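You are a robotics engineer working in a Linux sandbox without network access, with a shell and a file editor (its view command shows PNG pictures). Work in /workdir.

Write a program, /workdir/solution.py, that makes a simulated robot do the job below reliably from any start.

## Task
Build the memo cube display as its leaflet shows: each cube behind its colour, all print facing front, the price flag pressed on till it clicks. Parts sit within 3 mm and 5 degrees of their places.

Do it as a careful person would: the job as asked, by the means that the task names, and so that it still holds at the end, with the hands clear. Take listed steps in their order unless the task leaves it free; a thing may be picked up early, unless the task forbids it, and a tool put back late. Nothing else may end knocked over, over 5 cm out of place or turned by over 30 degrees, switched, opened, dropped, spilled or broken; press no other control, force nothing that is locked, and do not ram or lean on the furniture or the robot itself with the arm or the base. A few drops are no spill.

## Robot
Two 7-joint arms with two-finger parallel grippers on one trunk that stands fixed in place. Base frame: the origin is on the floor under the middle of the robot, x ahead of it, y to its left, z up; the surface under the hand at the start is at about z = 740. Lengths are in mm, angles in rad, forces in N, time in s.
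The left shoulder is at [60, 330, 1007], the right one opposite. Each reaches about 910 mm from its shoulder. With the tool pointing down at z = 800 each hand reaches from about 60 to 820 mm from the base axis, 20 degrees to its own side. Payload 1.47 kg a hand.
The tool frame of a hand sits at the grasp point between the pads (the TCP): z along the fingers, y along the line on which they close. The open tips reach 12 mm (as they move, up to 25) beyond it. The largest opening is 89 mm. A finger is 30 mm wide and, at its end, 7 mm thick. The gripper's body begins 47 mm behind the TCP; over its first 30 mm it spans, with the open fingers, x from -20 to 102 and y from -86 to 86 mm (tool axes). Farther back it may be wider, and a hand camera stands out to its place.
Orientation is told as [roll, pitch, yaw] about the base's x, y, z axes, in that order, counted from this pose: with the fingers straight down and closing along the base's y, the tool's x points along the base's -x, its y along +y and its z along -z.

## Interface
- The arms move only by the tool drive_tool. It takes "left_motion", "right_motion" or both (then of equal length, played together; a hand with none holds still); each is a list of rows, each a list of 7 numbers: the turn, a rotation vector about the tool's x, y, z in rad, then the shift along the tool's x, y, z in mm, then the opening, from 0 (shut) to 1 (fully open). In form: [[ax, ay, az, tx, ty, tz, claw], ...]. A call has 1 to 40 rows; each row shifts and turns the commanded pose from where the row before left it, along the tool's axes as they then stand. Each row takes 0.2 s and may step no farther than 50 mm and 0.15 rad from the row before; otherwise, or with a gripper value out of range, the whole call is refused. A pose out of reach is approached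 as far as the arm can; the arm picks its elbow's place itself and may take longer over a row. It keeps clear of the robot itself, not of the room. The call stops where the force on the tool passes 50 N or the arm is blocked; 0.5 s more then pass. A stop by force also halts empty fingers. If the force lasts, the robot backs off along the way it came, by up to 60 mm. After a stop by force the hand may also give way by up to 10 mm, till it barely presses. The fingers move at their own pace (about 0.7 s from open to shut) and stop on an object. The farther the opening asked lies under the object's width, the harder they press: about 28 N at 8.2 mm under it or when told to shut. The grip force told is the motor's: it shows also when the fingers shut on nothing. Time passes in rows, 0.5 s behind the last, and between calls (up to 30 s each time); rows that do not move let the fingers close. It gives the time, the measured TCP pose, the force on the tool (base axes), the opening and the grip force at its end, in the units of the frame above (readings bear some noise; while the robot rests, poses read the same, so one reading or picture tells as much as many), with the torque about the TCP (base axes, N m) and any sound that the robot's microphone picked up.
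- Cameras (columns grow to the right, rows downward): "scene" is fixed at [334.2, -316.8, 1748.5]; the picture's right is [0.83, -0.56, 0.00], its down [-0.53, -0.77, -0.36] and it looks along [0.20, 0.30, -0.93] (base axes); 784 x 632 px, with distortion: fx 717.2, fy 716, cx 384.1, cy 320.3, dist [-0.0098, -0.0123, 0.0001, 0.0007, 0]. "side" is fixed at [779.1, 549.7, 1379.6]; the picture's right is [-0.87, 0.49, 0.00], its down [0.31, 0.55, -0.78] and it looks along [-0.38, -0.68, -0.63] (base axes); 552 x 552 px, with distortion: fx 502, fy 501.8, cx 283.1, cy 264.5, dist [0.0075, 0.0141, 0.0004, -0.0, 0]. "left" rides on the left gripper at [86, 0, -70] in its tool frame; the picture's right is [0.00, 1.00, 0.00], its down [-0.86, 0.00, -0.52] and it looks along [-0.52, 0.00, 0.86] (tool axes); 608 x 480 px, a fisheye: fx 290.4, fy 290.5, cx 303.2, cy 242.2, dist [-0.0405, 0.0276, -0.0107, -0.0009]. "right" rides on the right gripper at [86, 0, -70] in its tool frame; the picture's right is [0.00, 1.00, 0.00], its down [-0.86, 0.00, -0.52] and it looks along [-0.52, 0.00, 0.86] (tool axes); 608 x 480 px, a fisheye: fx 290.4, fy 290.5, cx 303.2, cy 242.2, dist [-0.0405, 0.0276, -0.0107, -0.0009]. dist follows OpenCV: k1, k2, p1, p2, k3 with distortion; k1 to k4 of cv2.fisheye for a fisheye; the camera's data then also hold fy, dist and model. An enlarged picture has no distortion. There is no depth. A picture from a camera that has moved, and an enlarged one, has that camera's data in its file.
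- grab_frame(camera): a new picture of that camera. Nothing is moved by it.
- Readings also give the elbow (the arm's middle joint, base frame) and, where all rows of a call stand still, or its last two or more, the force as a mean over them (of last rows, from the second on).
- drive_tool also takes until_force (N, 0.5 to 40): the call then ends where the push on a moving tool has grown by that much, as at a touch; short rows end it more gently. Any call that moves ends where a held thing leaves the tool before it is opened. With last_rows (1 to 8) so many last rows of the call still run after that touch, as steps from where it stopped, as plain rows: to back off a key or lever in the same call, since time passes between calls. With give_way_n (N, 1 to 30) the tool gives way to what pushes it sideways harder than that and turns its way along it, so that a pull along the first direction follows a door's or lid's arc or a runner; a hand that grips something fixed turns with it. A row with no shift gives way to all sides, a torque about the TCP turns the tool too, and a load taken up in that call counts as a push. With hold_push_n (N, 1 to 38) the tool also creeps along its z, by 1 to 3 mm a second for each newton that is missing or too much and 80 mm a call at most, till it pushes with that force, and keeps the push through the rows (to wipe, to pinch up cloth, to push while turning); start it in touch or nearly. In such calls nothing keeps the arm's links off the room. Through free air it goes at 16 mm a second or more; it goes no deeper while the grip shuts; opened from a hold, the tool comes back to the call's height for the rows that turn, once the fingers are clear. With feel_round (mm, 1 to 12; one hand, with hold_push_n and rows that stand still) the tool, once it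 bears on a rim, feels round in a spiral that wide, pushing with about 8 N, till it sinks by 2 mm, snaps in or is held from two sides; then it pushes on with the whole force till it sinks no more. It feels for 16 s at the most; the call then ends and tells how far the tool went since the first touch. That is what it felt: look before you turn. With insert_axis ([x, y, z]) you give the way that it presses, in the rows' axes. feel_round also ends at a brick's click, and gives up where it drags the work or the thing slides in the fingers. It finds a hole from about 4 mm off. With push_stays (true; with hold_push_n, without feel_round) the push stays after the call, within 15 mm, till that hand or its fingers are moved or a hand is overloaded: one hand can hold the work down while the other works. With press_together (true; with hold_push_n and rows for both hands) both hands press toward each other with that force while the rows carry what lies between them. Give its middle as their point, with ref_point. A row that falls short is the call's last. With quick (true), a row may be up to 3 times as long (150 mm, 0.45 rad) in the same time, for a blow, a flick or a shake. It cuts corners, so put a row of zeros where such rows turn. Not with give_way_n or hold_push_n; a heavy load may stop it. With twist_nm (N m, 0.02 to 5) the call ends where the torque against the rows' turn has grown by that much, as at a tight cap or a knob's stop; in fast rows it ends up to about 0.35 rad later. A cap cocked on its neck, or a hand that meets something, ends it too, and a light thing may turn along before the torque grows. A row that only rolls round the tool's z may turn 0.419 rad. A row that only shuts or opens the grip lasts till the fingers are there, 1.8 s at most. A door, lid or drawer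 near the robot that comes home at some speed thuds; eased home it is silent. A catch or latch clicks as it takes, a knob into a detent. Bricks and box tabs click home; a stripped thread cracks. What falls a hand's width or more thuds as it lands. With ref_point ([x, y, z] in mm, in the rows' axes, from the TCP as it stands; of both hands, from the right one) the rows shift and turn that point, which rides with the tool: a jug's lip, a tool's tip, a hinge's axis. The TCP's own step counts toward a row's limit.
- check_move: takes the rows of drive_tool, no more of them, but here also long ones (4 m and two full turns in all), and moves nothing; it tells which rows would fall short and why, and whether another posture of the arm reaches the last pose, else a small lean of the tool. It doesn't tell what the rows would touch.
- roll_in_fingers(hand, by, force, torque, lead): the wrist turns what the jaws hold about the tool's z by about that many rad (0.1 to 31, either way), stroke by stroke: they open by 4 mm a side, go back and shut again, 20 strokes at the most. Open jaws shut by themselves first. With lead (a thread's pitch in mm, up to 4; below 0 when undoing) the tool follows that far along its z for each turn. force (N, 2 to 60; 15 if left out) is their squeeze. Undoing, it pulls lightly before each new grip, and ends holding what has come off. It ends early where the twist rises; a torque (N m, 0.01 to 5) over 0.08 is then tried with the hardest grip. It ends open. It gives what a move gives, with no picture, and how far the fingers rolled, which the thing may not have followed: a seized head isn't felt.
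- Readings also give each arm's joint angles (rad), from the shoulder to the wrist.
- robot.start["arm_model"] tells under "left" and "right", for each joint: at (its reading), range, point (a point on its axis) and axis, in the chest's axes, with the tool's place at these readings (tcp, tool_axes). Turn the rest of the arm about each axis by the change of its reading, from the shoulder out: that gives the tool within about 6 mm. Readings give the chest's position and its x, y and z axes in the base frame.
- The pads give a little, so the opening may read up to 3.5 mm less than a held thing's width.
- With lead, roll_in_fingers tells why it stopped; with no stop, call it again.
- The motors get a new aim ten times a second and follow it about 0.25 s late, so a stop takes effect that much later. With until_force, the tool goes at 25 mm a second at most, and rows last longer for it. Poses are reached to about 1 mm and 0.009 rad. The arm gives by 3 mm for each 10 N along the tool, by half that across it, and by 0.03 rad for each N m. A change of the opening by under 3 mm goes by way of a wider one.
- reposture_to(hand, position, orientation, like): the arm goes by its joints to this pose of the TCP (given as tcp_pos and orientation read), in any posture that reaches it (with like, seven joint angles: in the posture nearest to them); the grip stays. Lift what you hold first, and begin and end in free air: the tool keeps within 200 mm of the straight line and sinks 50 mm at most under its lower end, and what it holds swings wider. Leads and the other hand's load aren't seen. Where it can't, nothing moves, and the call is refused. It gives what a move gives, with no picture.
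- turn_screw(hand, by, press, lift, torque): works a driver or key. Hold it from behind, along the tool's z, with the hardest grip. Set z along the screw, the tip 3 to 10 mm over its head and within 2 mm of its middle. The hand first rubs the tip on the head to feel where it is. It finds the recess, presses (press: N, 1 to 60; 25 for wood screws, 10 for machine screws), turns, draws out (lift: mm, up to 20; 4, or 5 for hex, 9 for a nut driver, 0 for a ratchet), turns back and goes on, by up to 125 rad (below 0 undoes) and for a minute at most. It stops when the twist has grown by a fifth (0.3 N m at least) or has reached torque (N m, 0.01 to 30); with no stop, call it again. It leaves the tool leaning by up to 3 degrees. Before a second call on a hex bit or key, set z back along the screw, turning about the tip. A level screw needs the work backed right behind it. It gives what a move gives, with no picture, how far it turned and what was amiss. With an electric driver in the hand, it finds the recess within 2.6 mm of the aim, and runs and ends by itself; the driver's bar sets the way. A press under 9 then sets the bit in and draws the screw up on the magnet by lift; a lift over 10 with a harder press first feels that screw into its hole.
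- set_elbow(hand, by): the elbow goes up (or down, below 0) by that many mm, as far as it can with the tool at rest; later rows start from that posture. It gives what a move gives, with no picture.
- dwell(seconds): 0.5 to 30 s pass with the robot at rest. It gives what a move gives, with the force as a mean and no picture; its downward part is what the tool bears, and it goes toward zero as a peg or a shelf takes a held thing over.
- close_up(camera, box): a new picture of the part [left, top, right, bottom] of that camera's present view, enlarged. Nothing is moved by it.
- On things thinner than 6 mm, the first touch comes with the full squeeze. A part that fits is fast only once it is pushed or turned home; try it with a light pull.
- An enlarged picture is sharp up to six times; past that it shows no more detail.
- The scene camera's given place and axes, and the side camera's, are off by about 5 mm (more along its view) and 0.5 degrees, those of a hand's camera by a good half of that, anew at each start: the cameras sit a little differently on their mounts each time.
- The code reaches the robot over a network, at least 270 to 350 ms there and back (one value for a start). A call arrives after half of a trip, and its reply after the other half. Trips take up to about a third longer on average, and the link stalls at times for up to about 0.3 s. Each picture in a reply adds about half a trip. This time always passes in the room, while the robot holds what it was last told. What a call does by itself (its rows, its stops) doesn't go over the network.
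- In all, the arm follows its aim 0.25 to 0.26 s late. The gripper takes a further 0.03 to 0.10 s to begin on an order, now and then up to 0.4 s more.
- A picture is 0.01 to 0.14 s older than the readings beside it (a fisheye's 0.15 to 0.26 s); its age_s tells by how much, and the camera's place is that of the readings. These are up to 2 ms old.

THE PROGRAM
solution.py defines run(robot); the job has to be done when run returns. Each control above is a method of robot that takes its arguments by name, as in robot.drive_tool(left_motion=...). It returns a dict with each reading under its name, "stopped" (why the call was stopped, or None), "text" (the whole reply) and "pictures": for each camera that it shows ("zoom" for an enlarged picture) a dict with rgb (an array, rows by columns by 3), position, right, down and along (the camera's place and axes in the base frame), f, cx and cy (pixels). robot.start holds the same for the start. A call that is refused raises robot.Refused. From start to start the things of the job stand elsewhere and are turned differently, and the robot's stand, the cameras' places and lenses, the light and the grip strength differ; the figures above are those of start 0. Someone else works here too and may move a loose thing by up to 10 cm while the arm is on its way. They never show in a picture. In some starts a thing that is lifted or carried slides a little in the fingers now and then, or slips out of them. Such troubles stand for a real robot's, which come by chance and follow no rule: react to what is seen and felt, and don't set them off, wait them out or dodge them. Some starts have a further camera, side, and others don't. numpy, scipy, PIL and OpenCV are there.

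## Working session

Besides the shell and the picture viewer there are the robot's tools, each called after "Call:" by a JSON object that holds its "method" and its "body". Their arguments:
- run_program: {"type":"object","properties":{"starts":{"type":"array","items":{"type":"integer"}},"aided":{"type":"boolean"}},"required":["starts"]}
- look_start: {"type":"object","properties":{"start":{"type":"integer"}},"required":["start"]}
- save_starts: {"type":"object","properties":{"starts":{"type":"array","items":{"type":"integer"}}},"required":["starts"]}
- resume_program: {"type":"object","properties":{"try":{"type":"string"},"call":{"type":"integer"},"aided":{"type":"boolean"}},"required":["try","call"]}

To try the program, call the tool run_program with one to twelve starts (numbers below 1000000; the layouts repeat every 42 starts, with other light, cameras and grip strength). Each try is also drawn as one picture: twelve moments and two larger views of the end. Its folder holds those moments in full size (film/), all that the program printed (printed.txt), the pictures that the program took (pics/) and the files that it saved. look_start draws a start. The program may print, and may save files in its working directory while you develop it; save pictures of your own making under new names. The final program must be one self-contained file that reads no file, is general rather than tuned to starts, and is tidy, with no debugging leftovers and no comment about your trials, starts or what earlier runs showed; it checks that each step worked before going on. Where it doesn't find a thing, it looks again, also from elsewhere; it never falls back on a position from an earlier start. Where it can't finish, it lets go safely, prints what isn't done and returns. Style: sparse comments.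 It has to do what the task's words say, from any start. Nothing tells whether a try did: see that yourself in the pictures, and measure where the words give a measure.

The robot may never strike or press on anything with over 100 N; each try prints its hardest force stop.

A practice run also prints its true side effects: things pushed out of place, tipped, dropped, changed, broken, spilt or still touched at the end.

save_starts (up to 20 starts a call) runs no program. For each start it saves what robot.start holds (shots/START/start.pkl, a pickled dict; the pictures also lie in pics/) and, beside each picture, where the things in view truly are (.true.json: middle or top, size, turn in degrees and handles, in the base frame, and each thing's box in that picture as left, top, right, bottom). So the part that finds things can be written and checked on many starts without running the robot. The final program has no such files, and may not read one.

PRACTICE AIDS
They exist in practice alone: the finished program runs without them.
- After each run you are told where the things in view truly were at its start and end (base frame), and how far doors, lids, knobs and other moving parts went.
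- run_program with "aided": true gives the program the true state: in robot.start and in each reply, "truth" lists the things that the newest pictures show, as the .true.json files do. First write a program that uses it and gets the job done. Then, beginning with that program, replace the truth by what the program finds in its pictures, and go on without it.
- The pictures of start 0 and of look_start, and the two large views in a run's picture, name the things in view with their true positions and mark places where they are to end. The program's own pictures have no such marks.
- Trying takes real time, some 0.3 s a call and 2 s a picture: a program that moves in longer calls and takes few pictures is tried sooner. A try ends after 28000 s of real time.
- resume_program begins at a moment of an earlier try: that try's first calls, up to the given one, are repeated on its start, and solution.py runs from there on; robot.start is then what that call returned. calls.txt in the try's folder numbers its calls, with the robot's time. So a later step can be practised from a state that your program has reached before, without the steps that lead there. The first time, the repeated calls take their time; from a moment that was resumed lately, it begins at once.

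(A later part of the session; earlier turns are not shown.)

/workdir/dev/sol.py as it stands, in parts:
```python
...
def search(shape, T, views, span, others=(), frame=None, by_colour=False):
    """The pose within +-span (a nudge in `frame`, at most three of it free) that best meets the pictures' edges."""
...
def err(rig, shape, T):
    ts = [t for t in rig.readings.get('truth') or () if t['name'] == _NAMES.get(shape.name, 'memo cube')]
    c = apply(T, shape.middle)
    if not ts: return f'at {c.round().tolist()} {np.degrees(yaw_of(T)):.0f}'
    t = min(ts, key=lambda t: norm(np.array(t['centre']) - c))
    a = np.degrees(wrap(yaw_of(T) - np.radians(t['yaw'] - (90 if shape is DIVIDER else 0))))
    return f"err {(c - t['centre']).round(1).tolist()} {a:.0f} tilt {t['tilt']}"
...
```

Call:
{"method": "run_program", "body": {"starts": [27,30,33,35,39,41,0,1,2,3], "aided": true}}

```text
start 27: the program ran to its end; ended at 1232 s after 601 calls; force stops 0; side effects: none; picture: runs/022_start27/film.png
truly, at the start (base frame, mm): display base middle [443.0, -13.0, 757.0], turned 165.0 degrees; divider middle [644.0, -43.0, 762.0], turned -85.0 degrees; divider middle [647.0, -83.0, 762.0], turned -85.0 degrees; divider middle [650.0, -123.0, 762.0], turned -85.0 degrees; front fence middle [542.0, -339.0, 758.0], turned -158.0 degrees; header board middle [559.0, -381.0, 808.0], turned -158.0 degrees; memo cube middle [678.0, 258.0, 765.0], turned -32.0 degrees; memo cube middle [623.0, 123.0, 765.0], turned -31.0 degrees; memo cube middle [381.0, 178.0, 765.0], turned -125.0 degrees; memo cube middle [482.0, 146.0, 765.0], turned -103.0 degrees; price flag middle [443.0, -149.0, 772.0], turned -67.0 degrees; marker cap middle [505.0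, 320.0, 756.0], turned -90.0 degrees; nib holder middle [575.0, 320.0, 766.0], turned -90.0 degrees; ink cartridge middle [665.0, 335.0, 803.0], turned -90.0 degrees; marker cap middle [505.0, 380.0, 756.0], turned -90.0 degrees; nib holder middle [575.0, 380.0, 766.0], turned -90.0 degrees
truly, at the end (base frame, mm): display base middle [443.0, -13.0, 757.0], turned 165.0 degrees; divider middle [446.0, -2.0, 764.0], turned 165.0 degrees; divider middle [500.0, -16.0, 764.0], turned 165.0 degrees; divider middle [392.0, 13.0, 764.0], turned 165.0 degrees; front fence middle [453.0, 24.0, 763.0], turned 165.0 degrees; header board middle [432.0, -54.0, 813.0], turned 165.0 degrees; memo cube middle [678.0, 258.0, 765.0], turned -32.0 degrees; memo cube middle [592.0, 90.0, 765.0], turned -98.0 degrees; memo cube middle [381.0, 178.0, 765.0], turned -125.0 degrees; memo cube middle [482.0, 146.0, 765.0], turned -103.0 degrees; price flag middle [369.0, -37.0, 898.0], turned 165.0 degrees; marker cap middle [505.0, 440.0, 756.0], turned -90.0 degrees; marker cap middle [505.0, 380.0, 756.0], turned -90.0 degrees; marker block middle [540.0, 600.0, 757.0], turned -90.0 degrees; nib holder middle [575.0, 440.0, 766.0], turned -90.0 degrees; marker cap middle [505.0, 320.0, 756.0], turned -90.0 degrees
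SKIPPED blue cube
calls 601 cpu 71 {'drive_tool': (378, 728), 'set_elbow': (29, 37), 'grab_frame': (56, 110), 'close_up': (138, 237)}

start 30: the program ran to its end; ended at 1122 s after 515 calls; force stops 0; side effects: none; picture: runs/022_start30/film.png
truly, at the start (base frame, mm): display base middle [528.0, -72.0, 757.0], turned -168.0 degrees; divider middle [711.0, -37.0, 762.0], turned -82.0 degrees; divider middle [716.0, -76.0, 762.0], turned -82.0 degrees; divider middle [722.0, -116.0, 762.0], turned -82.0 degrees; front fence middle [563.0, -301.0, 758.0], turned 158.0 degrees; header board middle [546.0, -343.0, 808.0], turned 158.0 degrees; memo cube middle [726.0, 215.0, 765.0], turned 72.0 degrees; memo cube middle [675.0, 57.0, 765.0], turned -95.0 degrees; memo cube middle [448.0, 151.0, 765.0], turned -54.0 degrees; memo cube middle [608.0, 139.0, 765.0], turned -91.0 degrees; price flag middle [641.0, -227.0, 772.0], turned -2.0 degrees; board holder middle [554.0, -323.0, 749.0], turned 158.0 degrees; marker cap middle [555.0, 320.0, 756.0], turned -90.0 degrees; nib holder middle [625.0, 320.0, 766.0], turned -90.0 degrees; divider holder middle [716.0, -76.0, 748.0], turned -82.0 degrees; marker cap middle [555.0, 380.0, 756.0], turned -90.0 degrees
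truly, at the end (base frame, mm): display base middle [528.0, -72.0, 757.0], turned -168.0 degrees; divider middle [525.0, -61.0, 764.0], turned -167.0 degrees; divider middle [580.0, -49.0, 764.0], turned -168.0 degrees; divider middle [471.0, -73.0, 764.0], turned -167.0 degrees; front fence middle [520.0, -35.0, 763.0], turned -168.0 degrees; header board middle [537.0, -113.0, 813.0], turned -168.0 degrees; memo cube middle [726.0, 215.0, 765.0], turned 72.0 degrees; memo cube middle [553.0, -56.0, 776.0], turned -169.0 degrees; memo cube middle [448.0, 151.0, 765.0], turned -54.0 degrees; memo cube middle [608.0, 139.0, 765.0], turned -91.0 degrees; price flag middle [473.0, -127.0, 898.0], turned -168.0 degrees; marker cap middle [555.0, 440.0, 756.0], turned -90.0 degrees; marker cap middle [555.0, 380.0, 756.0], turned -90.0 degrees; marker block middle [590.0, 600.0, 757.0], turned -90.0 degrees
calls 515 cpu 63 {'drive_tool': (324, 662), 'set_elbow': (15, 20), 'grab_frame': (48, 91), 'close_up': (128, 224)}

start 33: the program ran to its end; ended at 1690 s after 741 calls; force stops 0; side effects: none; picture: runs/022_start33/film.png
truly, at the start (base frame, mm): display base middle [439.0, -104.0, 757.0], turned 11.0 degrees; divider middle [670.0, -17.0, 762.0], turned -75.0 degrees; divider middle [680.0, -56.0, 762.0], turned -75.0 degrees; divider middle [690.0, -95.0, 762.0], turned -75.0 degrees; front fence middle [705.0, -296.0, 758.0], turned -155.0 degrees; header board middle [725.0, -337.0, 808.0], turned -155.0 degrees; memo cube middle [662.0, 253.0, 765.0], turned -78.0 degrees; memo cube middle [542.0, 57.0, 765.0], turned -96.0 degrees; memo cube middle [618.0, 154.0, 765.0], turned -99.0 degrees; memo cube middle [426.0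, 43.0, 765.0], turned -89.0 degrees; price flag middle [633.0, -167.0, 772.0], turned -57.0 degrees; marker cap middle [505.0, 320.0, 756.0], turned -90.0 degrees; divider holder middle [679.0, -56.0, 748.0], turned -75.0 degrees; nib holder middle [575.0, 320.0, 766.0], turned -90.0 degrees; marker cap middle [505.0, 380.0, 756.0], turned -90.0 degrees; board holder middle [716.0, -318.0, 749.0], turned -155.0 degrees
truly, at the end (base frame, mm): display base middle [408.0, -20.0, 757.0], turned -45.0 degrees; divider middle [466.0, -83.0, 767.0], turned -135.0 degrees; divider middle [360.0, 11.0, 764.0], turned -45.0 degrees; divider middle [400.0, -28.0, 764.0], turned -44.0 degrees; front fence middle [381.0, -47.0, 763.0], turned -45.0 degrees; header board middle [437.0, 11.0, 813.0], turned -45.0 degrees; memo cube middle [662.0, 253.0, 765.0], turned -78.0 degrees; memo cube middle [381.0, -7.0, 776.0], turned -44.0 degrees; memo cube middle [618.0, 154.0, 765.0], turned -99.0 degrees; memo cube middle [446.0, 66.0, 765.0], turned -96.0 degrees; price flag middle [484.0, -35.0, 898.0], turned -45.0 degrees; marker cap middle [505.0, 440.0, 756.0], turned -90.0 degrees; marker cap middle [505.0, 380.0, 756.0], turned -90.0 degrees; marker block middle [540.0, 600.0, 757.0], turned -90.0 degrees; nib holder middle [575.0, 440.0, 766.0], turned -90.0 degrees; marker cap middle [505.0, 320.0, 756.0], turned -90.0 degrees
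SKIPPED divider
the fence faces the wrong way
SKIPPED fence
the base is not where it was
calls 741 cpu 121 {'drive_tool': (430, 1040), 'set_elbow': (44, 55), 'grab_frame': (97, 177), 'close_up': (170, 293)}

start 35: the program ran to its end; ended at 1805 s after 878 calls; force stops 0; side effects: none; picture: runs/022_start35/film.png
truly, at the start (base frame, mm): display base middle [487.0, -20.0, 757.0], turned -5.0 degrees; divider middle [637.0, -124.0, 762.0], turned -94.0 degrees; divider middle [635.0, -164.0, 762.0], turned -94.0 degrees; divider middle [632.0, -204.0, 762.0], turned -94.0 degrees; front fence middle [558.0, -312.0, 758.0], turned 159.0 degrees; header board middle [542.0, -354.0, 808.0], turned 159.0 degrees; memo cube middle [644.0, 234.0, 765.0], turned -71.0 degrees; memo cube middle [667.0, 128.0, 765.0], turned -37.0 degrees; memo cube middle [425.0, 130.0, 765.0], turned -75.0 degrees; memo cube middle [529.0, 121.0, 765.0], turned -59.0 degrees; price flag middle [418.0, -169.0, 772.0], turned -95.0 degrees; board holder middle [549.0, -334.0, 749.0], turned 159.0 degrees; marker cap middle [505.0, 320.0, 756.0], turned -90.0 degrees; divider holder middle [634.0, -164.0, 748.0], turned -94.0 degrees; nib holder middle [575.0, 320.0, 766.0], turned -90.0 degrees; marker cap middle [505.0, 380.0, 756.0], turned -90.0 degrees
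truly, at the end (base frame, mm): display base middle [487.0, -20.0, 757.0], turned -5.0 degrees; divider middle [485.0, -31.0, 764.0], turned -5.0 degrees; divider middle [430.0, -26.0, 764.0], turned -5.0 degrees; divider middle [415.0, 77.0, 741.0], turned -106.0 degrees; front fence middle [483.0, -57.0, 763.0], turned -5.0 degrees; header board middle [262.0, 1.0, 741.0], turned 1.0 degrees; memo cube middle [644.0, 234.0, 765.0], turned -71.0 degrees; memo cube middle [304.0, 518.0, 765.0], turned 71.0 degrees; memo cube middle [425.0, 130.0, 765.0], turned -75.0 degrees; memo cube middle [529.0, 121.0, 765.0], turned -59.0 degrees; price flag middle [448.0, -107.0, 772.0], turned -68.0 degrees; marker cap middle [505.0, 440.0, 756.0], turned -90.0 degrees; marker cap middle [505.0, 380.0, 756.0], turned -90.0 degrees; marker block middle [540.0, 600.0, 757.0], turned -90.0 degrees; nib holder middle [575.0, 440.0, 766.0], turned -90.0 degrees; marker cap middle [505.0, 320.0, 756.0], turned -90.0 degrees
SKIPPED divider
SKIPPED blue cube
SKIPPED header
the price flag missed the tab
the price flag missed the tab
the price flag missed the tab
the price flag missed the tab
the price flag missed the tab
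the price flag missed the tab
the price flag missed the tab
the price flag missed the tab
the price flag missed the tab
the price flag missed the tab
the price flag missed the tab
the price flag missed the tab
SKIPPED flag
calls 878 cpu 116 {'drive_tool': (528, 1210), 'set_elbow': (54, 80), 'grab_frame': (104, 199), 'close_up': (192, 327)}

start 39: the program ran to its end; ended at 1997 s after 850 calls; force stops 0; side effects: none; picture: runs/022_start39/film.png
truly, at the start (base frame, mm): display base middle [435.0, -45.0, 757.0], turned -75.0 degrees; divider middle [688.0, 36.0, 762.0], turned -84.0 degrees; divider middle [692.0, -4.0, 762.0], turned -84.0 degrees; divider middle [696.0, -44.0, 762.0], turned -84.0 degrees; front fence middle [581.0, -291.0, 758.0], turned -175.0 degrees; header board middle [585.0, -337.0, 808.0], turned -175.0 degrees; memo cube middle [684.0, 306.0, 765.0], turned 109.0 degrees; memo cube middle [599.0, 94.0, 765.0], turned -16.0 degrees; memo cube middle [427.0, 241.0, 765.0], turned 152.0 degrees; memo cube middle [565.0, 230.0, 765.0], turned -104.0 degrees; price flag middle [618.0, -62.0, 772.0], turned 69.0 degrees; board holder middle [583.0, -315.0, 749.0], turned -175.0 degrees; divider holder middle [692.0, -4.0, 748.0], turned -84.0 degrees; marker cap middle [555.0, 370.0, 756.0], turned -90.0 degrees
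truly, at the end (base frame, mm): display base middle [436.0, -46.0, 757.0], turned -75.0 degrees; divider middle [410.0, 5.0, 764.0], turned -75.0 degrees; divider middle [425.0, -49.0, 764.0], turned -75.0 degrees; divider middle [440.0, -102.0, 764.0], turned -74.0 degrees; front fence middle [400.0, -56.0, 763.0], turned -75.0 degrees; header board middle [477.0, -35.0, 813.0], turned -75.0 degrees; memo cube middle [684.0, 306.0, 765.0], turned 109.0 degrees; memo cube middle [420.0, -23.0, 776.0], turned -75.0 degrees; memo cube middle [427.0, 241.0, 765.0], turned 152.0 degrees; memo cube middle [565.0, 230.0, 765.0], turned -104.0 degrees; price flag middle [494.0, -98.0, 898.0], turned -75.0 degrees; marker cap middle [555.0, 490.0, 756.0], turned -90.0 degrees; marker cap middle [555.0, 430.0, 756.0], turned -90.0 degrees; marker cap middle [555.0, 370.0, 756.0], turned -90.0 degrees
the fence rests on a wall
the base is not where it was
calls 850 cpu 146 {'drive_tool': (530, 1222), 'set_elbow': (41, 56), 'grab_frame': (101, 179), 'close_up': (178, 304)}

start 41: the program ran to its end; ended at 1519 s after 669 calls; force stops 0; side effects: none; picture: runs/022_start41/film.png
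truly, at the start (base frame, mm): display base middle [484.0, 10.0, 757.0], turned -15.0 degrees; divider middle [683.0, -48.0, 762.0], turned -79.0 degrees; divider middle [690.0, -87.0, 762.0], turned -79.0 degrees; divider middle [698.0, -126.0, 762.0], turned -79.0 degrees; front fence middle [538.0, -269.0, 758.0], turned 149.0 degrees; header board middle [514.0, -308.0, 808.0], turned 149.0 degrees; memo cube middle [656.0, 306.0, 765.0], turned -74.0 degrees; memo cube middle [678.0, 136.0, 765.0], turned -110.0 degrees; memo cube middle [508.0, 274.0, 765.0], turned -111.0 degrees; memo cube middle [441.0, 141.0, 765.0], turned -90.0 degrees; price flag middle [538.0, -142.0, 772.0], turned 54.0 degrees; board holder middle [526.0, -289.0, 749.0], turned 149.0 degrees; divider holder middle [690.0, -87.0, 748.0], turned -79.0 degrees; marker cap middle [555.0, 370.0, 756.0], turned -90.0 degrees; nib holder middle [625.0, 370.0, 766.0], turned -90.0 degrees; marker cap middle [555.0, 430.0, 756.0], turned -90.0 degrees
truly, at the end (base frame, mm): display base middle [485.0, 10.0, 757.0], turned -16.0 degrees; divider middle [482.0, -1.0, 764.0], turned -16.0 degrees; divider middle [535.0, -16.0, 764.0], turned -16.0 degrees; divider middle [428.0, 14.0, 764.0], turned -16.0 degrees; front fence middle [474.0, -26.0, 763.0], turned -15.0 degrees; header board middle [497.0, 51.0, 813.0], turned -15.0 degrees; memo cube middle [656.0, 306.0, 765.0], turned -74.0 degrees; memo cube middle [456.0, 8.0, 776.0], turned -16.0 degrees; memo cube middle [508.0, 274.0, 765.0], turned -111.0 degrees; memo cube middle [441.0, 141.0, 765.0], turned -90.0 degrees; price flag middle [559.0, 34.0, 898.0], turned -15.0 degrees; marker cap middle [555.0, 490.0, 756.0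], turned -90.0 degrees; marker cap middle [555.0, 430.0, 756.0], turned -90.0 degrees; marker cap middle [555.0, 370.0, 756.0], turned -90.0 degrees
calls 669 cpu 106 {'drive_tool': (411, 943), 'set_elbow': (34, 39), 'grab_frame': (77, 143), 'close_up': (147, 245)}

start 0: the program ran to its end; ended at 2902 s after 1362 calls; force stops 0; side effects: none; picture: runs/022_start0/film.png
truly, at the start (base frame, mm): display base middle [488.0, -96.0, 757.0], turned 104.0 degrees; divider middle [621.0, -138.0, 762.0], turned -77.0 degrees; divider middle [630.0, -177.0, 762.0], turned -77.0 degrees; divider middle [639.0, -216.0, 762.0], turned -77.0 degrees; front fence middle [581.0, -393.0, 758.0], turned 159.0 degrees; header board middle [565.0, -435.0, 808.0], turned 159.0 degrees; memo cube middle [710.0, 145.0, 765.0], turned 85.0 degrees; memo cube middle [606.0, 95.0, 765.0], turned -124.0 degrees; memo cube middle [510.0, 209.0, 765.0], turned 12.0 degrees; memo cube middle [474.0, 107.0, 765.0], turned -90.0 degrees; price flag middle [637.0, -303.0, 772.0], turned -69.0 degrees; marker cap middle [505.0, 270.0, 756.0], turned -90.0 degrees; board holder middle [572.0, -415.0, 749.0], turned 159.0 degrees; nib holder middle [575.0, 270.0, 766.0], turned -90.0 degrees; divider holder middle [630.0, -177.0, 748.0], turned -77.0 degrees; marker cap middle [505.0, 330.0, 756.0], turned -90.0 degrees
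truly, at the end (base frame, mm): display base middle [483.0, -96.0, 757.0], turned 102.0 degrees; divider middle [506.0, -148.0, 764.0], turned 101.0 degrees; divider middle [483.0, -39.0, 764.0], turned 101.0 degrees; divider middle [494.0, -94.0, 764.0], turned 102.0 degrees; front fence middle [520.0, -88.0, 763.0], turned 102.0 degrees; header board middle [577.0, -349.0, 755.0], turned 151.0 degrees; memo cube middle [710.0, 145.0, 765.0], turned 85.0 degrees; memo cube middle [499.0, -121.0, 776.0], turned 102.0 degrees; memo cube middle [510.0, 209.0, 765.0], turned 12.0 degrees; memo cube middle [473.0, 107.0, 765.0], turned -91.0 degrees; price flag middle [644.0, -302.0, 772.0], turned -66.0 degrees; marker cap middle [505.0, 390.0, 756.0], turned -90.0 degrees; marker block middle [540.0, 550.0, 757.0], turned -90.0 degrees; marker cap middle [505.0, 330.0, 756.0], turned -90.0 degrees; nib holder middle [575.0, 390.0, 766.0], turned -90.0 degrees; board holder middle [572.0, -416.0, 749.0], turned 159.0 degrees
the divider did not go in
the divider did not go in
the divider did not go in
the divider did not go in
the divider did not go in
the divider did not go in
the divider did not go in
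the divider did not go in
the divider did not go in
SKIPPED header
the price flag missed the tab
the price flag missed the tab
the price flag missed the tab
the price flag missed the tab
the price flag missed the tab
the price flag missed the tab
the price flag missed the tab
the price flag missed the tab
the price flag missed the tab
the price flag missed the tab
the price flag missed the tab
the price flag missed the tab
SKIPPED flag
calls 1362 cpu 159 {'drive_tool': (942, 1901), 'set_elbow': (65, 93), 'grab_frame': (113, 194), 'close_up': (242, 375)}

start 1: the program ran to its end; ended at 1281 s after 621 calls; force stops 0; side effects: none; picture: runs/022_start1/film.png
truly, at the start (base frame, mm): display base middle [464.0, -62.0, 757.0], turned 25.0 degrees; divider middle [647.0, -79.0, 762.0], turned -61.0 degrees; divider middle [667.0, -114.0, 762.0], turned -61.0 degrees; divider middle [686.0, -149.0, 762.0], turned -61.0 degrees; front fence middle [507.0, -333.0, 758.0], turned -144.0 degrees; header board middle [534.0, -370.0, 808.0], turned -144.0 degrees; memo cube middle [682.0, 242.0, 765.0], turned -75.0 degrees; memo cube middle [672.0, 81.0, 765.0], turned -85.0 degrees; memo cube middle [598.0, 129.0, 765.0], turned -89.0 degrees; memo cube middle [457.0, 154.0, 765.0], turned -85.0 degrees; price flag middle [492.0, -203.0, 772.0], turned -108.0 degrees; marker cap middle [505.0, 320.0, 756.0], turned -90.0 degrees; nib holder middle [575.0, 320.0, 766.0], turned -90.0 degrees; marker cap middle [505.0, 380.0, 756.0], turned -90.0 degrees; ink cartridge middle [665.0, 335.0, 803.0], turned -90.0 degrees; nib holder middle [575.0, 380.0, 766.0], turned -90.0 degrees
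truly, at the end (base frame, mm): display base middle [464.0, -62.0, 757.0], turned 25.0 degrees; divider middle [419.0, -97.0, 764.0], turned 25.0 degrees; divider middle [469.0, -72.0, 764.0], turned 26.0 degrees; divider middle [519.0, -48.0, 764.0], turned 26.0 degrees; front fence middle [469.0, -80.0, 782.0], turned 28.0 degrees; header board middle [447.0, -25.0, 813.0], turned 25.0 degrees; memo cube middle [682.0, 242.0, 765.0], turned -75.0 degrees; memo cube middle [643.0, 19.0, 765.0], turned -86.0 degrees; memo cube middle [598.0, 129.0, 765.0], turned -89.0 degrees; memo cube middle [457.0, 154.0, 765.0], turned -85.0 degrees; price flag middle [268.0, 403.0, 762.0], turned 133.0 degrees; marker cap middle [505.0, 440.0, 756.0], turned -90.0 degrees; marker cap middle [505.0, 380.0, 756.0], turned -90.0 degrees; marker block middle [540.0, 600.0, 757.0], turned -90.0 degrees; nib holder middle [575.0, 440.0, 766.0], turned -90.0 degrees; marker cap middle [505.0, 320.0, 756.0], turned -90.0 degrees
SKIPPED fence
SKIPPED blue cube
SKIPPED flag
calls 621 cpu 90 {'drive_tool': (342, 694), 'set_elbow': (53, 55), 'grab_frame': (92, 172), 'close_up': (134, 230)}

start 2: the program ran to its end; ended at 2296 s after 1002 calls; force stops 0; side effects: cube fence is still touched; picture: runs/022_start2/film.png
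truly, at the start (base frame, mm): display base middle [401.0, -105.0, 757.0], turned -107.0 degrees; divider middle [648.0, -120.0, 762.0], turned -80.0 degrees; divider middle [654.0, -159.0, 762.0], turned -80.0 degrees; divider middle [661.0, -198.0, 762.0], turned -80.0 degrees; front fence middle [663.0, -324.0, 758.0], turned -167.0 degrees; header board middle [674.0, -369.0, 808.0], turned -167.0 degrees; memo cube middle [669.0, 262.0, 765.0], turned -167.0 degrees; memo cube middle [661.0, 84.0, 765.0], turned -128.0 degrees; memo cube middle [427.0, 180.0, 765.0], turned -75.0 degrees; memo cube middle [480.0, 83.0, 765.0], turned -106.0 degrees; price flag middle [564.0, -77.0, 772.0], turned -43.0 degrees; board holder middle [669.0, -348.0, 749.0], turned -167.0 degrees; divider holder middle [654.0, -159.0, 748.0], turned -80.0 degrees; marker cap middle [505.0, 320.0, 756.0], turned -90.0 degrees; nib holder middle [575.0, 320.0, 766.0], turned -90.0 degrees; ink cartridge middle [665.0, 335.0, 803.0], turned -90.0 degrees
truly, at the end (base frame, mm): display base middle [401.0, -106.0, 757.0], turned -107.0 degrees; divider middle [373.0, -156.0, 764.0], turned -107.0 degrees; divider middle [405.0, -49.0, 764.0], turned -106.0 degrees; divider middle [390.0, -103.0, 764.0], turned -107.0 degrees; front fence middle [239.0, -70.0, 747.0], turned -17.0 degrees; header board middle [441.0, -119.0, 813.0], turned -107.0 degrees; memo cube middle [669.0, 262.0, 765.0], turned -167.0 degrees; memo cube middle [399.0, -78.0, 776.0], turned -107.0 degrees; memo cube middle [427.0, 180.0, 765.0], turned -75.0 degrees; memo cube middle [480.0, 83.0, 765.0], turned -106.0 degrees; price flag middle [493.0, -200.0, 747.0], turned -88.0 degrees; marker cap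 middle [505.0, 440.0, 756.0], turned -90.0 degrees; marker cap middle [505.0, 380.0, 756.0], turned -90.0 degrees; marker block middle [540.0, 600.0, 757.0], turned -90.0 degrees; nib holder middle [575.0, 440.0, 766.0], turned -90.0 degrees; marker cap middle [505.0, 320.0, 756.0], turned -90.0 degrees
the divider did not go in
SKIPPED fence
SKIPPED flag
calls 1002 cpu 218 {'drive_tool': (599, 1829), 'set_elbow': (47, 70), 'grab_frame': (159, 293), 'close_up': (197, 338)}

start 3: the program ran to its end; ended at 1146 s after 564 calls; force stops 0; side effects: none; picture: runs/022_start3/film.png
truly, at the start (base frame, mm): display base middle [476.0, -144.0, 757.0], turned -6.0 degrees; divider middle [554.0, 54.0, 762.0], turned -89.0 degrees; divider middle [555.0, 14.0, 762.0], turned -89.0 degrees; divider middle [555.0, -26.0, 762.0], turned -89.0 degrees; front fence middle [518.0, -378.0, 758.0], turned -146.0 degrees; header board middle [543.0, -416.0, 808.0], turned -146.0 degrees; memo cube middle [610.0, 176.0, 765.0], turned -99.0 degrees; memo cube middle [640.0, 26.0, 765.0], turned -80.0 degrees; memo cube middle [460.0, 162.0, 765.0], turned -87.0 degrees; memo cube middle [379.0, 47.0, 765.0], turned -118.0 degrees; price flag middle [467.0, -257.0, 772.0], turned -113.0 degrees; board holder middle [531.0, -398.0, 749.0], turned -146.0 degrees; divider holder middle [554.0, 14.0, 748.0], turned -89.0 degrees; marker cap middle [505.0, 270.0, 756.0], turned -90.0 degrees; nib holder middle [575.0, 270.0, 766.0], turned -90.0 degrees; marker cap middle [505.0, 330.0, 756.0], turned -90.0 degrees
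truly, at the end (base frame, mm): display base middle [476.0, -144.0, 757.0], turned -6.0 degrees; divider middle [419.0, -150.0, 764.0], turned -6.0 degrees; divider middle [475.0, -156.0, 764.0], turned -6.0 degrees; divider middle [530.0, -161.0, 764.0], turned -6.0 degrees; front fence middle [472.0, -181.0, 763.0], turned -6.0 degrees; header board middle [481.0, -100.0, 813.0], turned -6.0 degrees; memo cube middle [610.0, 176.0, 765.0], turned -99.0 degrees; memo cube middle [448.0, -150.0, 776.0], turned -6.0 degrees; memo cube middle [460.0, 162.0, 765.0], turned -87.0 degrees; memo cube middle [379.0, 47.0, 765.0], turned -118.0 degrees; price flag middle [249.0, -444.0, 762.0], turned -132.0 degrees; marker cap middle [505.0, 390.0, 756.0], turned -90.0 degrees; marker block middle [540.0, 550.0, 757.0], turned -90.0 degrees; board holder middle [531.0, -397.0, 749.0], turned -146.0 degrees; marker cap middle [505.0, 330.0, 756.0], turned -90.0 degrees; nib holder middle [575.0, 390.0, 766.0], turned -90.0 degrees
SKIPPED flag
calls 564 cpu 77 {'drive_tool': (341, 689), 'set_elbow': (24, 30), 'grab_frame': (68, 125), 'close_up': (131, 224)}
```

```bash
cd /workdir && cat > dev/lk <<'EOF'
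#!/usr/bin/env python3
# lk RUN [skipped|all]: the compact story of each step (only those skipped, by default)
import sys,re
lines=open(f'/workdir/runs/{sys.argv[1]}/log.txt').read().splitlines()
keep=re.compile(r'DROPPED|TROUBLE|hunted|options|way out|drag|grip |LOST|relay|placed|SKIPPED|DONE|short|shown|inspect|spot base|NO POST')
steps=[[]]
for l in lines:
    if keep.search(l):
        l=re.sub(r"options \[\(\(([\d.]+)\), '(.)', (\[[^\]]*\]), \(?([\d.]+).*",r'opt \1 \2 \3 \4',l)
        l=re.sub(r'(grip [\d.]+) .*',r'\1',l); l=re.sub(r'(placed [\d.]+) .* (err.*)',r'\1 \2',l); l=re.sub(r'(shown [\d.]+) .*',r'\1',l)
        l=l.replace('.0,',',').replace('.0]',']').replace('TROUBLE','!')
        steps[-1].append(l[:130])
        if 'SKIPPED' in l or 'DONE' in l: steps.append([])
for s in steps:
    if s and (len(sys.argv)>2 and (sys.argv[2]=='all' or sys.argv[2] in s[-1]) or len(sys.argv)==2 and 'DONE' not in s[-1]):
        out=[]
        for l in s:
            if not out or re.sub(r'^\[\d+\]','',l)!=re.sub(r'^\[\d+\]','',out[-1]): out.append(l)
        print(' ; '.join(out)); print()
EOF
chmod +x dev/lk; for s in 27 33 1 3; do echo "== $s"; dev/lk 022_start$s | cut -c1-2200; done
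```

```text
== 27
[322] inspect blue cube 0.81 err [-1, -0.3, 0.3] 0 tilt 0 ; [323] opt 3.6 l [0, 0, 51] 50.6 ; [331] grip 51.0 ; [332] LOST blue cube [622. 124. 817.] 38.4  ; [332] ! the blue cube slipped out of the fingers ; [347] hunted 0.74 err [-1.3, -0.4, 0.6] 1 tilt 0 1.0 ; [348] opt 2.6 l [0, 0, 51] 50.6 ; [358] grip 50.6 ; [360] DROPPED blue cube 11 29 [514.  74. 930.] ; [360] ! the blue cube was let go ; [376] hunted 0.8 err [-0.9, -1, 1.4] -0 tilt 0 1.0 ; [377] opt 3.5 l [3, 0, 52] 50.6 ; [387] grip 51.2 ; [389] LOST blue cube [500.  53. 935.] 37.9 stopped in row 7 (left hand): the held thing left the tool; the commanded pose is now t ; [389] ! the blue cube slipped out of the fingers ; [405] hunted 0.72 err [-0.9, -1, 0.9] -0 tilt 0 1.0 ; [406] opt 5.1 l [0, 0, 51] 50.6 ; [414] ! the blue cube has moved ; [417] SKIPPED blue cube

== 33
[128] inspect divider 0.93 err [0.3, -0.5, 0.4] -0 tilt 0 ; [129] opt 1.9 r [0, 0, 39] 3.0 ; [137] grip 2.8 ; [139] DROPPED divider 21 41 [517. -64. 853.] ; [139] ! the divider was let go ; [155] hunted 0.89 err [0.4, -0.2, 0.2] -57 tilt 78 77.0 ; [156] opt 5.8 r [-0, 17, 12] 70 ; [162] ! the right hand met something ; [178] hunted 0.76 err [1.2, 0.2, -0.7] -57 tilt 78 82.0 ; [179] opt 4.1 r [-0, 17, 12] 70 ; [186] ! the right hand met something ; [202] hunted 0.77 err [1.2, 0.1, -0.9] -58 tilt 78 79.0 ; [203] opt 4.3 r [-0, 17, 12] 70 ; [210] ! the right hand met something ; [213] SKIPPED divider

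[220] inspect fence 0.86 err [0.3, -0, 0.5] -0 tilt 0 ; [221] opt 9.2 r [109, 0, 36] 3.0 ; [229] grip 2.9 ; [231] DROPPED fence 1 34 [ 609. -342.  923.] ; [231] ! the fence was let go ; [246] hunted 0.77 err [0.4, -1.4, 0.8] -0 tilt 0 8.0 ; [247] opt 10.3 r [109, 0, 36] 3.0 ; [255] grip 3.4 ; [262] ! the fence faces the wrong way ; [265] LOST fence [ 425. -145.  856.] 0.0 stopped in row 16 (right hand): the held thing left the tool; the commanded pose is now t ; [265] ! the fence slipped out of the fingers ; [282] hunted 0.41 err [25.9, 33.8, 2.5] -1 tilt 4 129.0 ; [289] hunted 0.5 err [0.1, 0.2, 1.9] -0 tilt 4 6.0 ; [318] travel short right [ 590. -310.  985.] ((33.81476652791257), (0.013196721155237451)) -3.11 [-2.99 -0.28  3.06  1.64  0.02  1 ; [319] travel short right [ 590. -310.  985.] ((23.909137480608123), (0.025702747867017806)) -3.11 [-2.98 -0.25  3.05  1.68  0.01   ; [352] ! the fence was not found ; [356] SKIPPED fence

== 1
[189] inspect fence 0.86 err [-0.1, 0.1, 1.2] 0 tilt 0 ; [190] opt 13.9 r [-111, 0, 37] 3.0 ; [199] grip 2.8 ; [201] DROPPED fence 27 30 [ 379. -143.  856.] ; [201] ! the fence was let go ; [217] hunted 0.44 err [7.1, -5.9, -21.3] 0 tilt 90 76.0 ; [223] hunted 0.32 err [-3.2, -0.1, 11.3] -1 tilt 90 65.0 ; [272] hunted 0.08 err [114, -246.5, 73.2] -135 tilt 90 114.0 ; [281] hunted 0.1 err [-30.7, -64.1, 51.7] 138 tilt 90 48.0 ; [289] ! the fence was not found ; [292] SKIPPED fence

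[299] inspect blue cube 0.99 err [0.3, 0.6, -0.1] 0 tilt 0 ; [300] opt 10.8 l [-3, 0, 52] 50.6 ; [307] ! the blue cube has moved ; [316] travel short right [602.  79. 945.] ((111.46815845405703), (0.00468953034717419)) -2.38 [ 3.06 -1.22 -1.58  0.96 -1.27  1.76 ; [318] travel short right [602.  79. 945.] ((109.04953426512846), (0.005830238149969128)) -2.32 [ 3.07 -1.2  -1.62  0.96 -1.23  1.7 ; [320] travel short right [602.  79. 945.] ((106.41216939029675), (0.005830238149969128)) -2.33 [ 3.07 -1.2  -1.62  0.97 -1.23  1.7 ; [322] travel short right [602.  79. 945.] ((103.47795448945942), (0.010029985576310777)) -2.32 [ 3.05 -1.19 -1.63  1.   -1.23  1.7 ; [322] ! the right hand did not get to [602.  79. 945.] ; [326] travel short right [ 300. -520. 1080.] ((623.6224411077079), (1.2090261813844188)) -2.44 [ 3.06 -1.19 -1.63  0.98 -1.22  1.7 ; [328] travel short right [ 300. -520. 1080.] ((621.6954381367902), (1.2090314908440918)) -2.44 [ 3.06 -1.19 -1.61  0.98 -1.24  1.7 ; [330] travel short right [ 300. -520. 1080.] ((620.7108236343948), (1.2100261608905312)) -2.45 [ 3.07 -1.16 -1.66  0.97 -1.18  1.7 ; [332] travel short right [ 300. -520. 1080.] ((618.2036597321041), (1.2000894447150148)) -2.44 [ 3.06 -1.15 -1.65  0.96 -1.18  1.7 ; [334] travel short right [ 300. -520. 1080.] ((615.6373958555289), (1.2000894447150148)) -2.44 [ 3.06 -1.15 -1.65  0.96 -1.17  1.7 ; [336] travel short right [ 300. -520. 1080.] ((614.5109289778605), (1.201209932448142)) -2.44 [ 3.06 -1.14 -1.65  0.97 -1.18  1.74 ; [338] travel short right [ 300. -520. 1080.] ((612.8677186881573), (1.2002421442284557)) -2.45 [ 3.06 -1.13 -1.64  0.96 -1.17  1.7 ; [340] travel short right [ 300. -520. 1080.] ((612.3329647706639), (1.2002421442284557)) -2.44 [ 3.07 -1.13 -1.64  0.95 -1.17  1.7 ; [340] ! the right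 hand did not get to [ 300. -520. 1080.] ; [353] inspect blue cube 0.91 err [-0.4, 0.7, 0.2] 0 tilt 0 ; [354] opt 326.8 l [-3, 0, 52] 50.6 ; [354] opt 60.0 r [-0, -7, 53] 50.6 ; [357] relay [345.  45. 740.] ; [366] grip 51.2 ; [368] DROPPED blue cube 4 16 [580.  19. 934.] ; [368] ! the blue cube was let go ; [371] SKIPPED blue cube

[518] hunted 0.78 err [0.2, 0.3, 0.5] -0 tilt 100 100.0 ; [519] opt 7.5 r [-0, 19, -1] 32 ; [529] grip 32.1 ; [533] opt 2.5 l [0, 0, 45] 2.4 ; [537] shown 0.96 ; [545] grip 2.4 ; [553] DROPPED flag 5 21 [ 464.  182. 1083.] ; [553] ! the flag was let go ; [617] ! the flag was not found ; [620] SKIPPED flag

== 3
[465] inspect flag 0.15 err [17.4, -7.8, 3] -148 tilt 0 ; [483] inspect flag 0.95 err [0.4, 0.2, -0.2] -0 tilt 0 ; [484] opt 0.0 r [0, 0, 45] 2.4 ; [495] grip 2.2 ; [497] DROPPED flag 4 23 [ 451. -220.  939.] ; [497] ! the flag was let go ; [560] ! the flag was not found ; [563] SKIPPED flag
```

```bash
cd /workdir && ls && wc -l src/*.py dev/*.py && cat dev/build.sh && cat dev/lk
```

```text
dev
out
pics
runs
shots
solution.py
src
src_old1
src_old2
src_old3
src_old4
src_old5
start0
   250 src/10_geom.py
   278 src/20_view.py
   205 src/30_find.py
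   268 src/40_rig.py
   125 src/50_ways.py
   300 src/60_bench.py
   504 src/70_job.py
    25 dev/c1.py
    40 dev/c2.py
    23 dev/c3.py
    29 dev/col.py
    22 dev/col2.py
    55 dev/dbg.py
    63 dev/drop.py
    31 dev/dv.py
   240 dev/e1.py
   126 dev/e2.py
    22 dev/e3.py
    13 dev/e4.py
     2 dev/e5.py
     5 dev/e6.py
    12 dev/ed.py
    12 dev/f1.py
    17 dev/f2.py
    13 dev/m1.py
     5 dev/m2.py
    21 dev/rect.py
    28 dev/s1.py
     7 dev/s2.py
    10 dev/sheet.py
     9 dev/show.py
  1985 dev/sol.py
  1558 dev/sol_020.py
     7 dev/t1.py
    12 dev/t10.py
    29 dev/t11.py
    20 dev/t12.py
    10 dev/t13.py
    17 dev/t2.py
    12 dev/t3.py
    15 dev/t4.py
    14 dev/t5.py
    12 dev/t6.py
    25 dev/t7.py
    16 dev/t8.py
    21 dev/t9.py
    14 dev/tile.py
     6 dev/truth.py
    68 dev/xlib.py
  6601 total
#!/bin/bash
# build.sh [extra]: joins the parts for practice; build.sh final: without the practice lines
cd /workdir; cat src/[0-9]*.py dev/dbg.py > dev/sol.py
if [ "$1" == final ]; then cat src/[0-9]*.py | grep -vE '^\s*(for view in views: )?(dbg|dump)\(' > solution.py; else cat dev/sol.py $@ > solution.py; fi
python3 -m py_compile solution.py; rm -rf __pycache__
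#!/usr/bin/env python3
# lk RUN [skipped|all]: the compact story of each step (only those skipped, by default)
import sys,re
lines=open(f'/workdir/runs/{sys.argv[1]}/log.txt').read().splitlines()
keep=re.compile(r'DROPPED|TROUBLE|hunted|options|way out|drag|grip |LOST|relay|placed|SKIPPED|DONE|short|shown|inspect|spot base|NO POST')
steps=[[]]
for l in lines:
    if keep.search(l):
        l=re.sub(r"options \[\(\(([\d.]+)\), '(.)', (\[[^\]]*\]), \(?([\d.]+).*",r'opt \1 \2 \3 \4',l)
        l=re.sub(r'(grip [\d.]+) .*',r'\1',l); l=re.sub(r'(placed [\d.]+) .* (err.*)',r'\1 \2',l); l=re.sub(r'(shown [\d.]+) .*',r'\1',l)
        l=l.replace('.0,',',').replace('.0]',']').replace('TROUBLE','!')
        steps[-1].append(l[:130])
        if 'SKIPPED' in l or 'DONE' in l: steps.append([])
for s in steps:
    if s and (len(sys.argv)>2 and (sys.argv[2]=='all' or sys.argv[2] in s[-1]) or len(sys.argv)==2 and 'DONE' not in s[-1]):
        out=[]
        for l in s:
            if not out or re.sub(r'^\[\d+\]','',l)!=re.sub(r'^\[\d+\]','',out[-1]): out.append(l)
        print(' ; '.join(out)); print()
```

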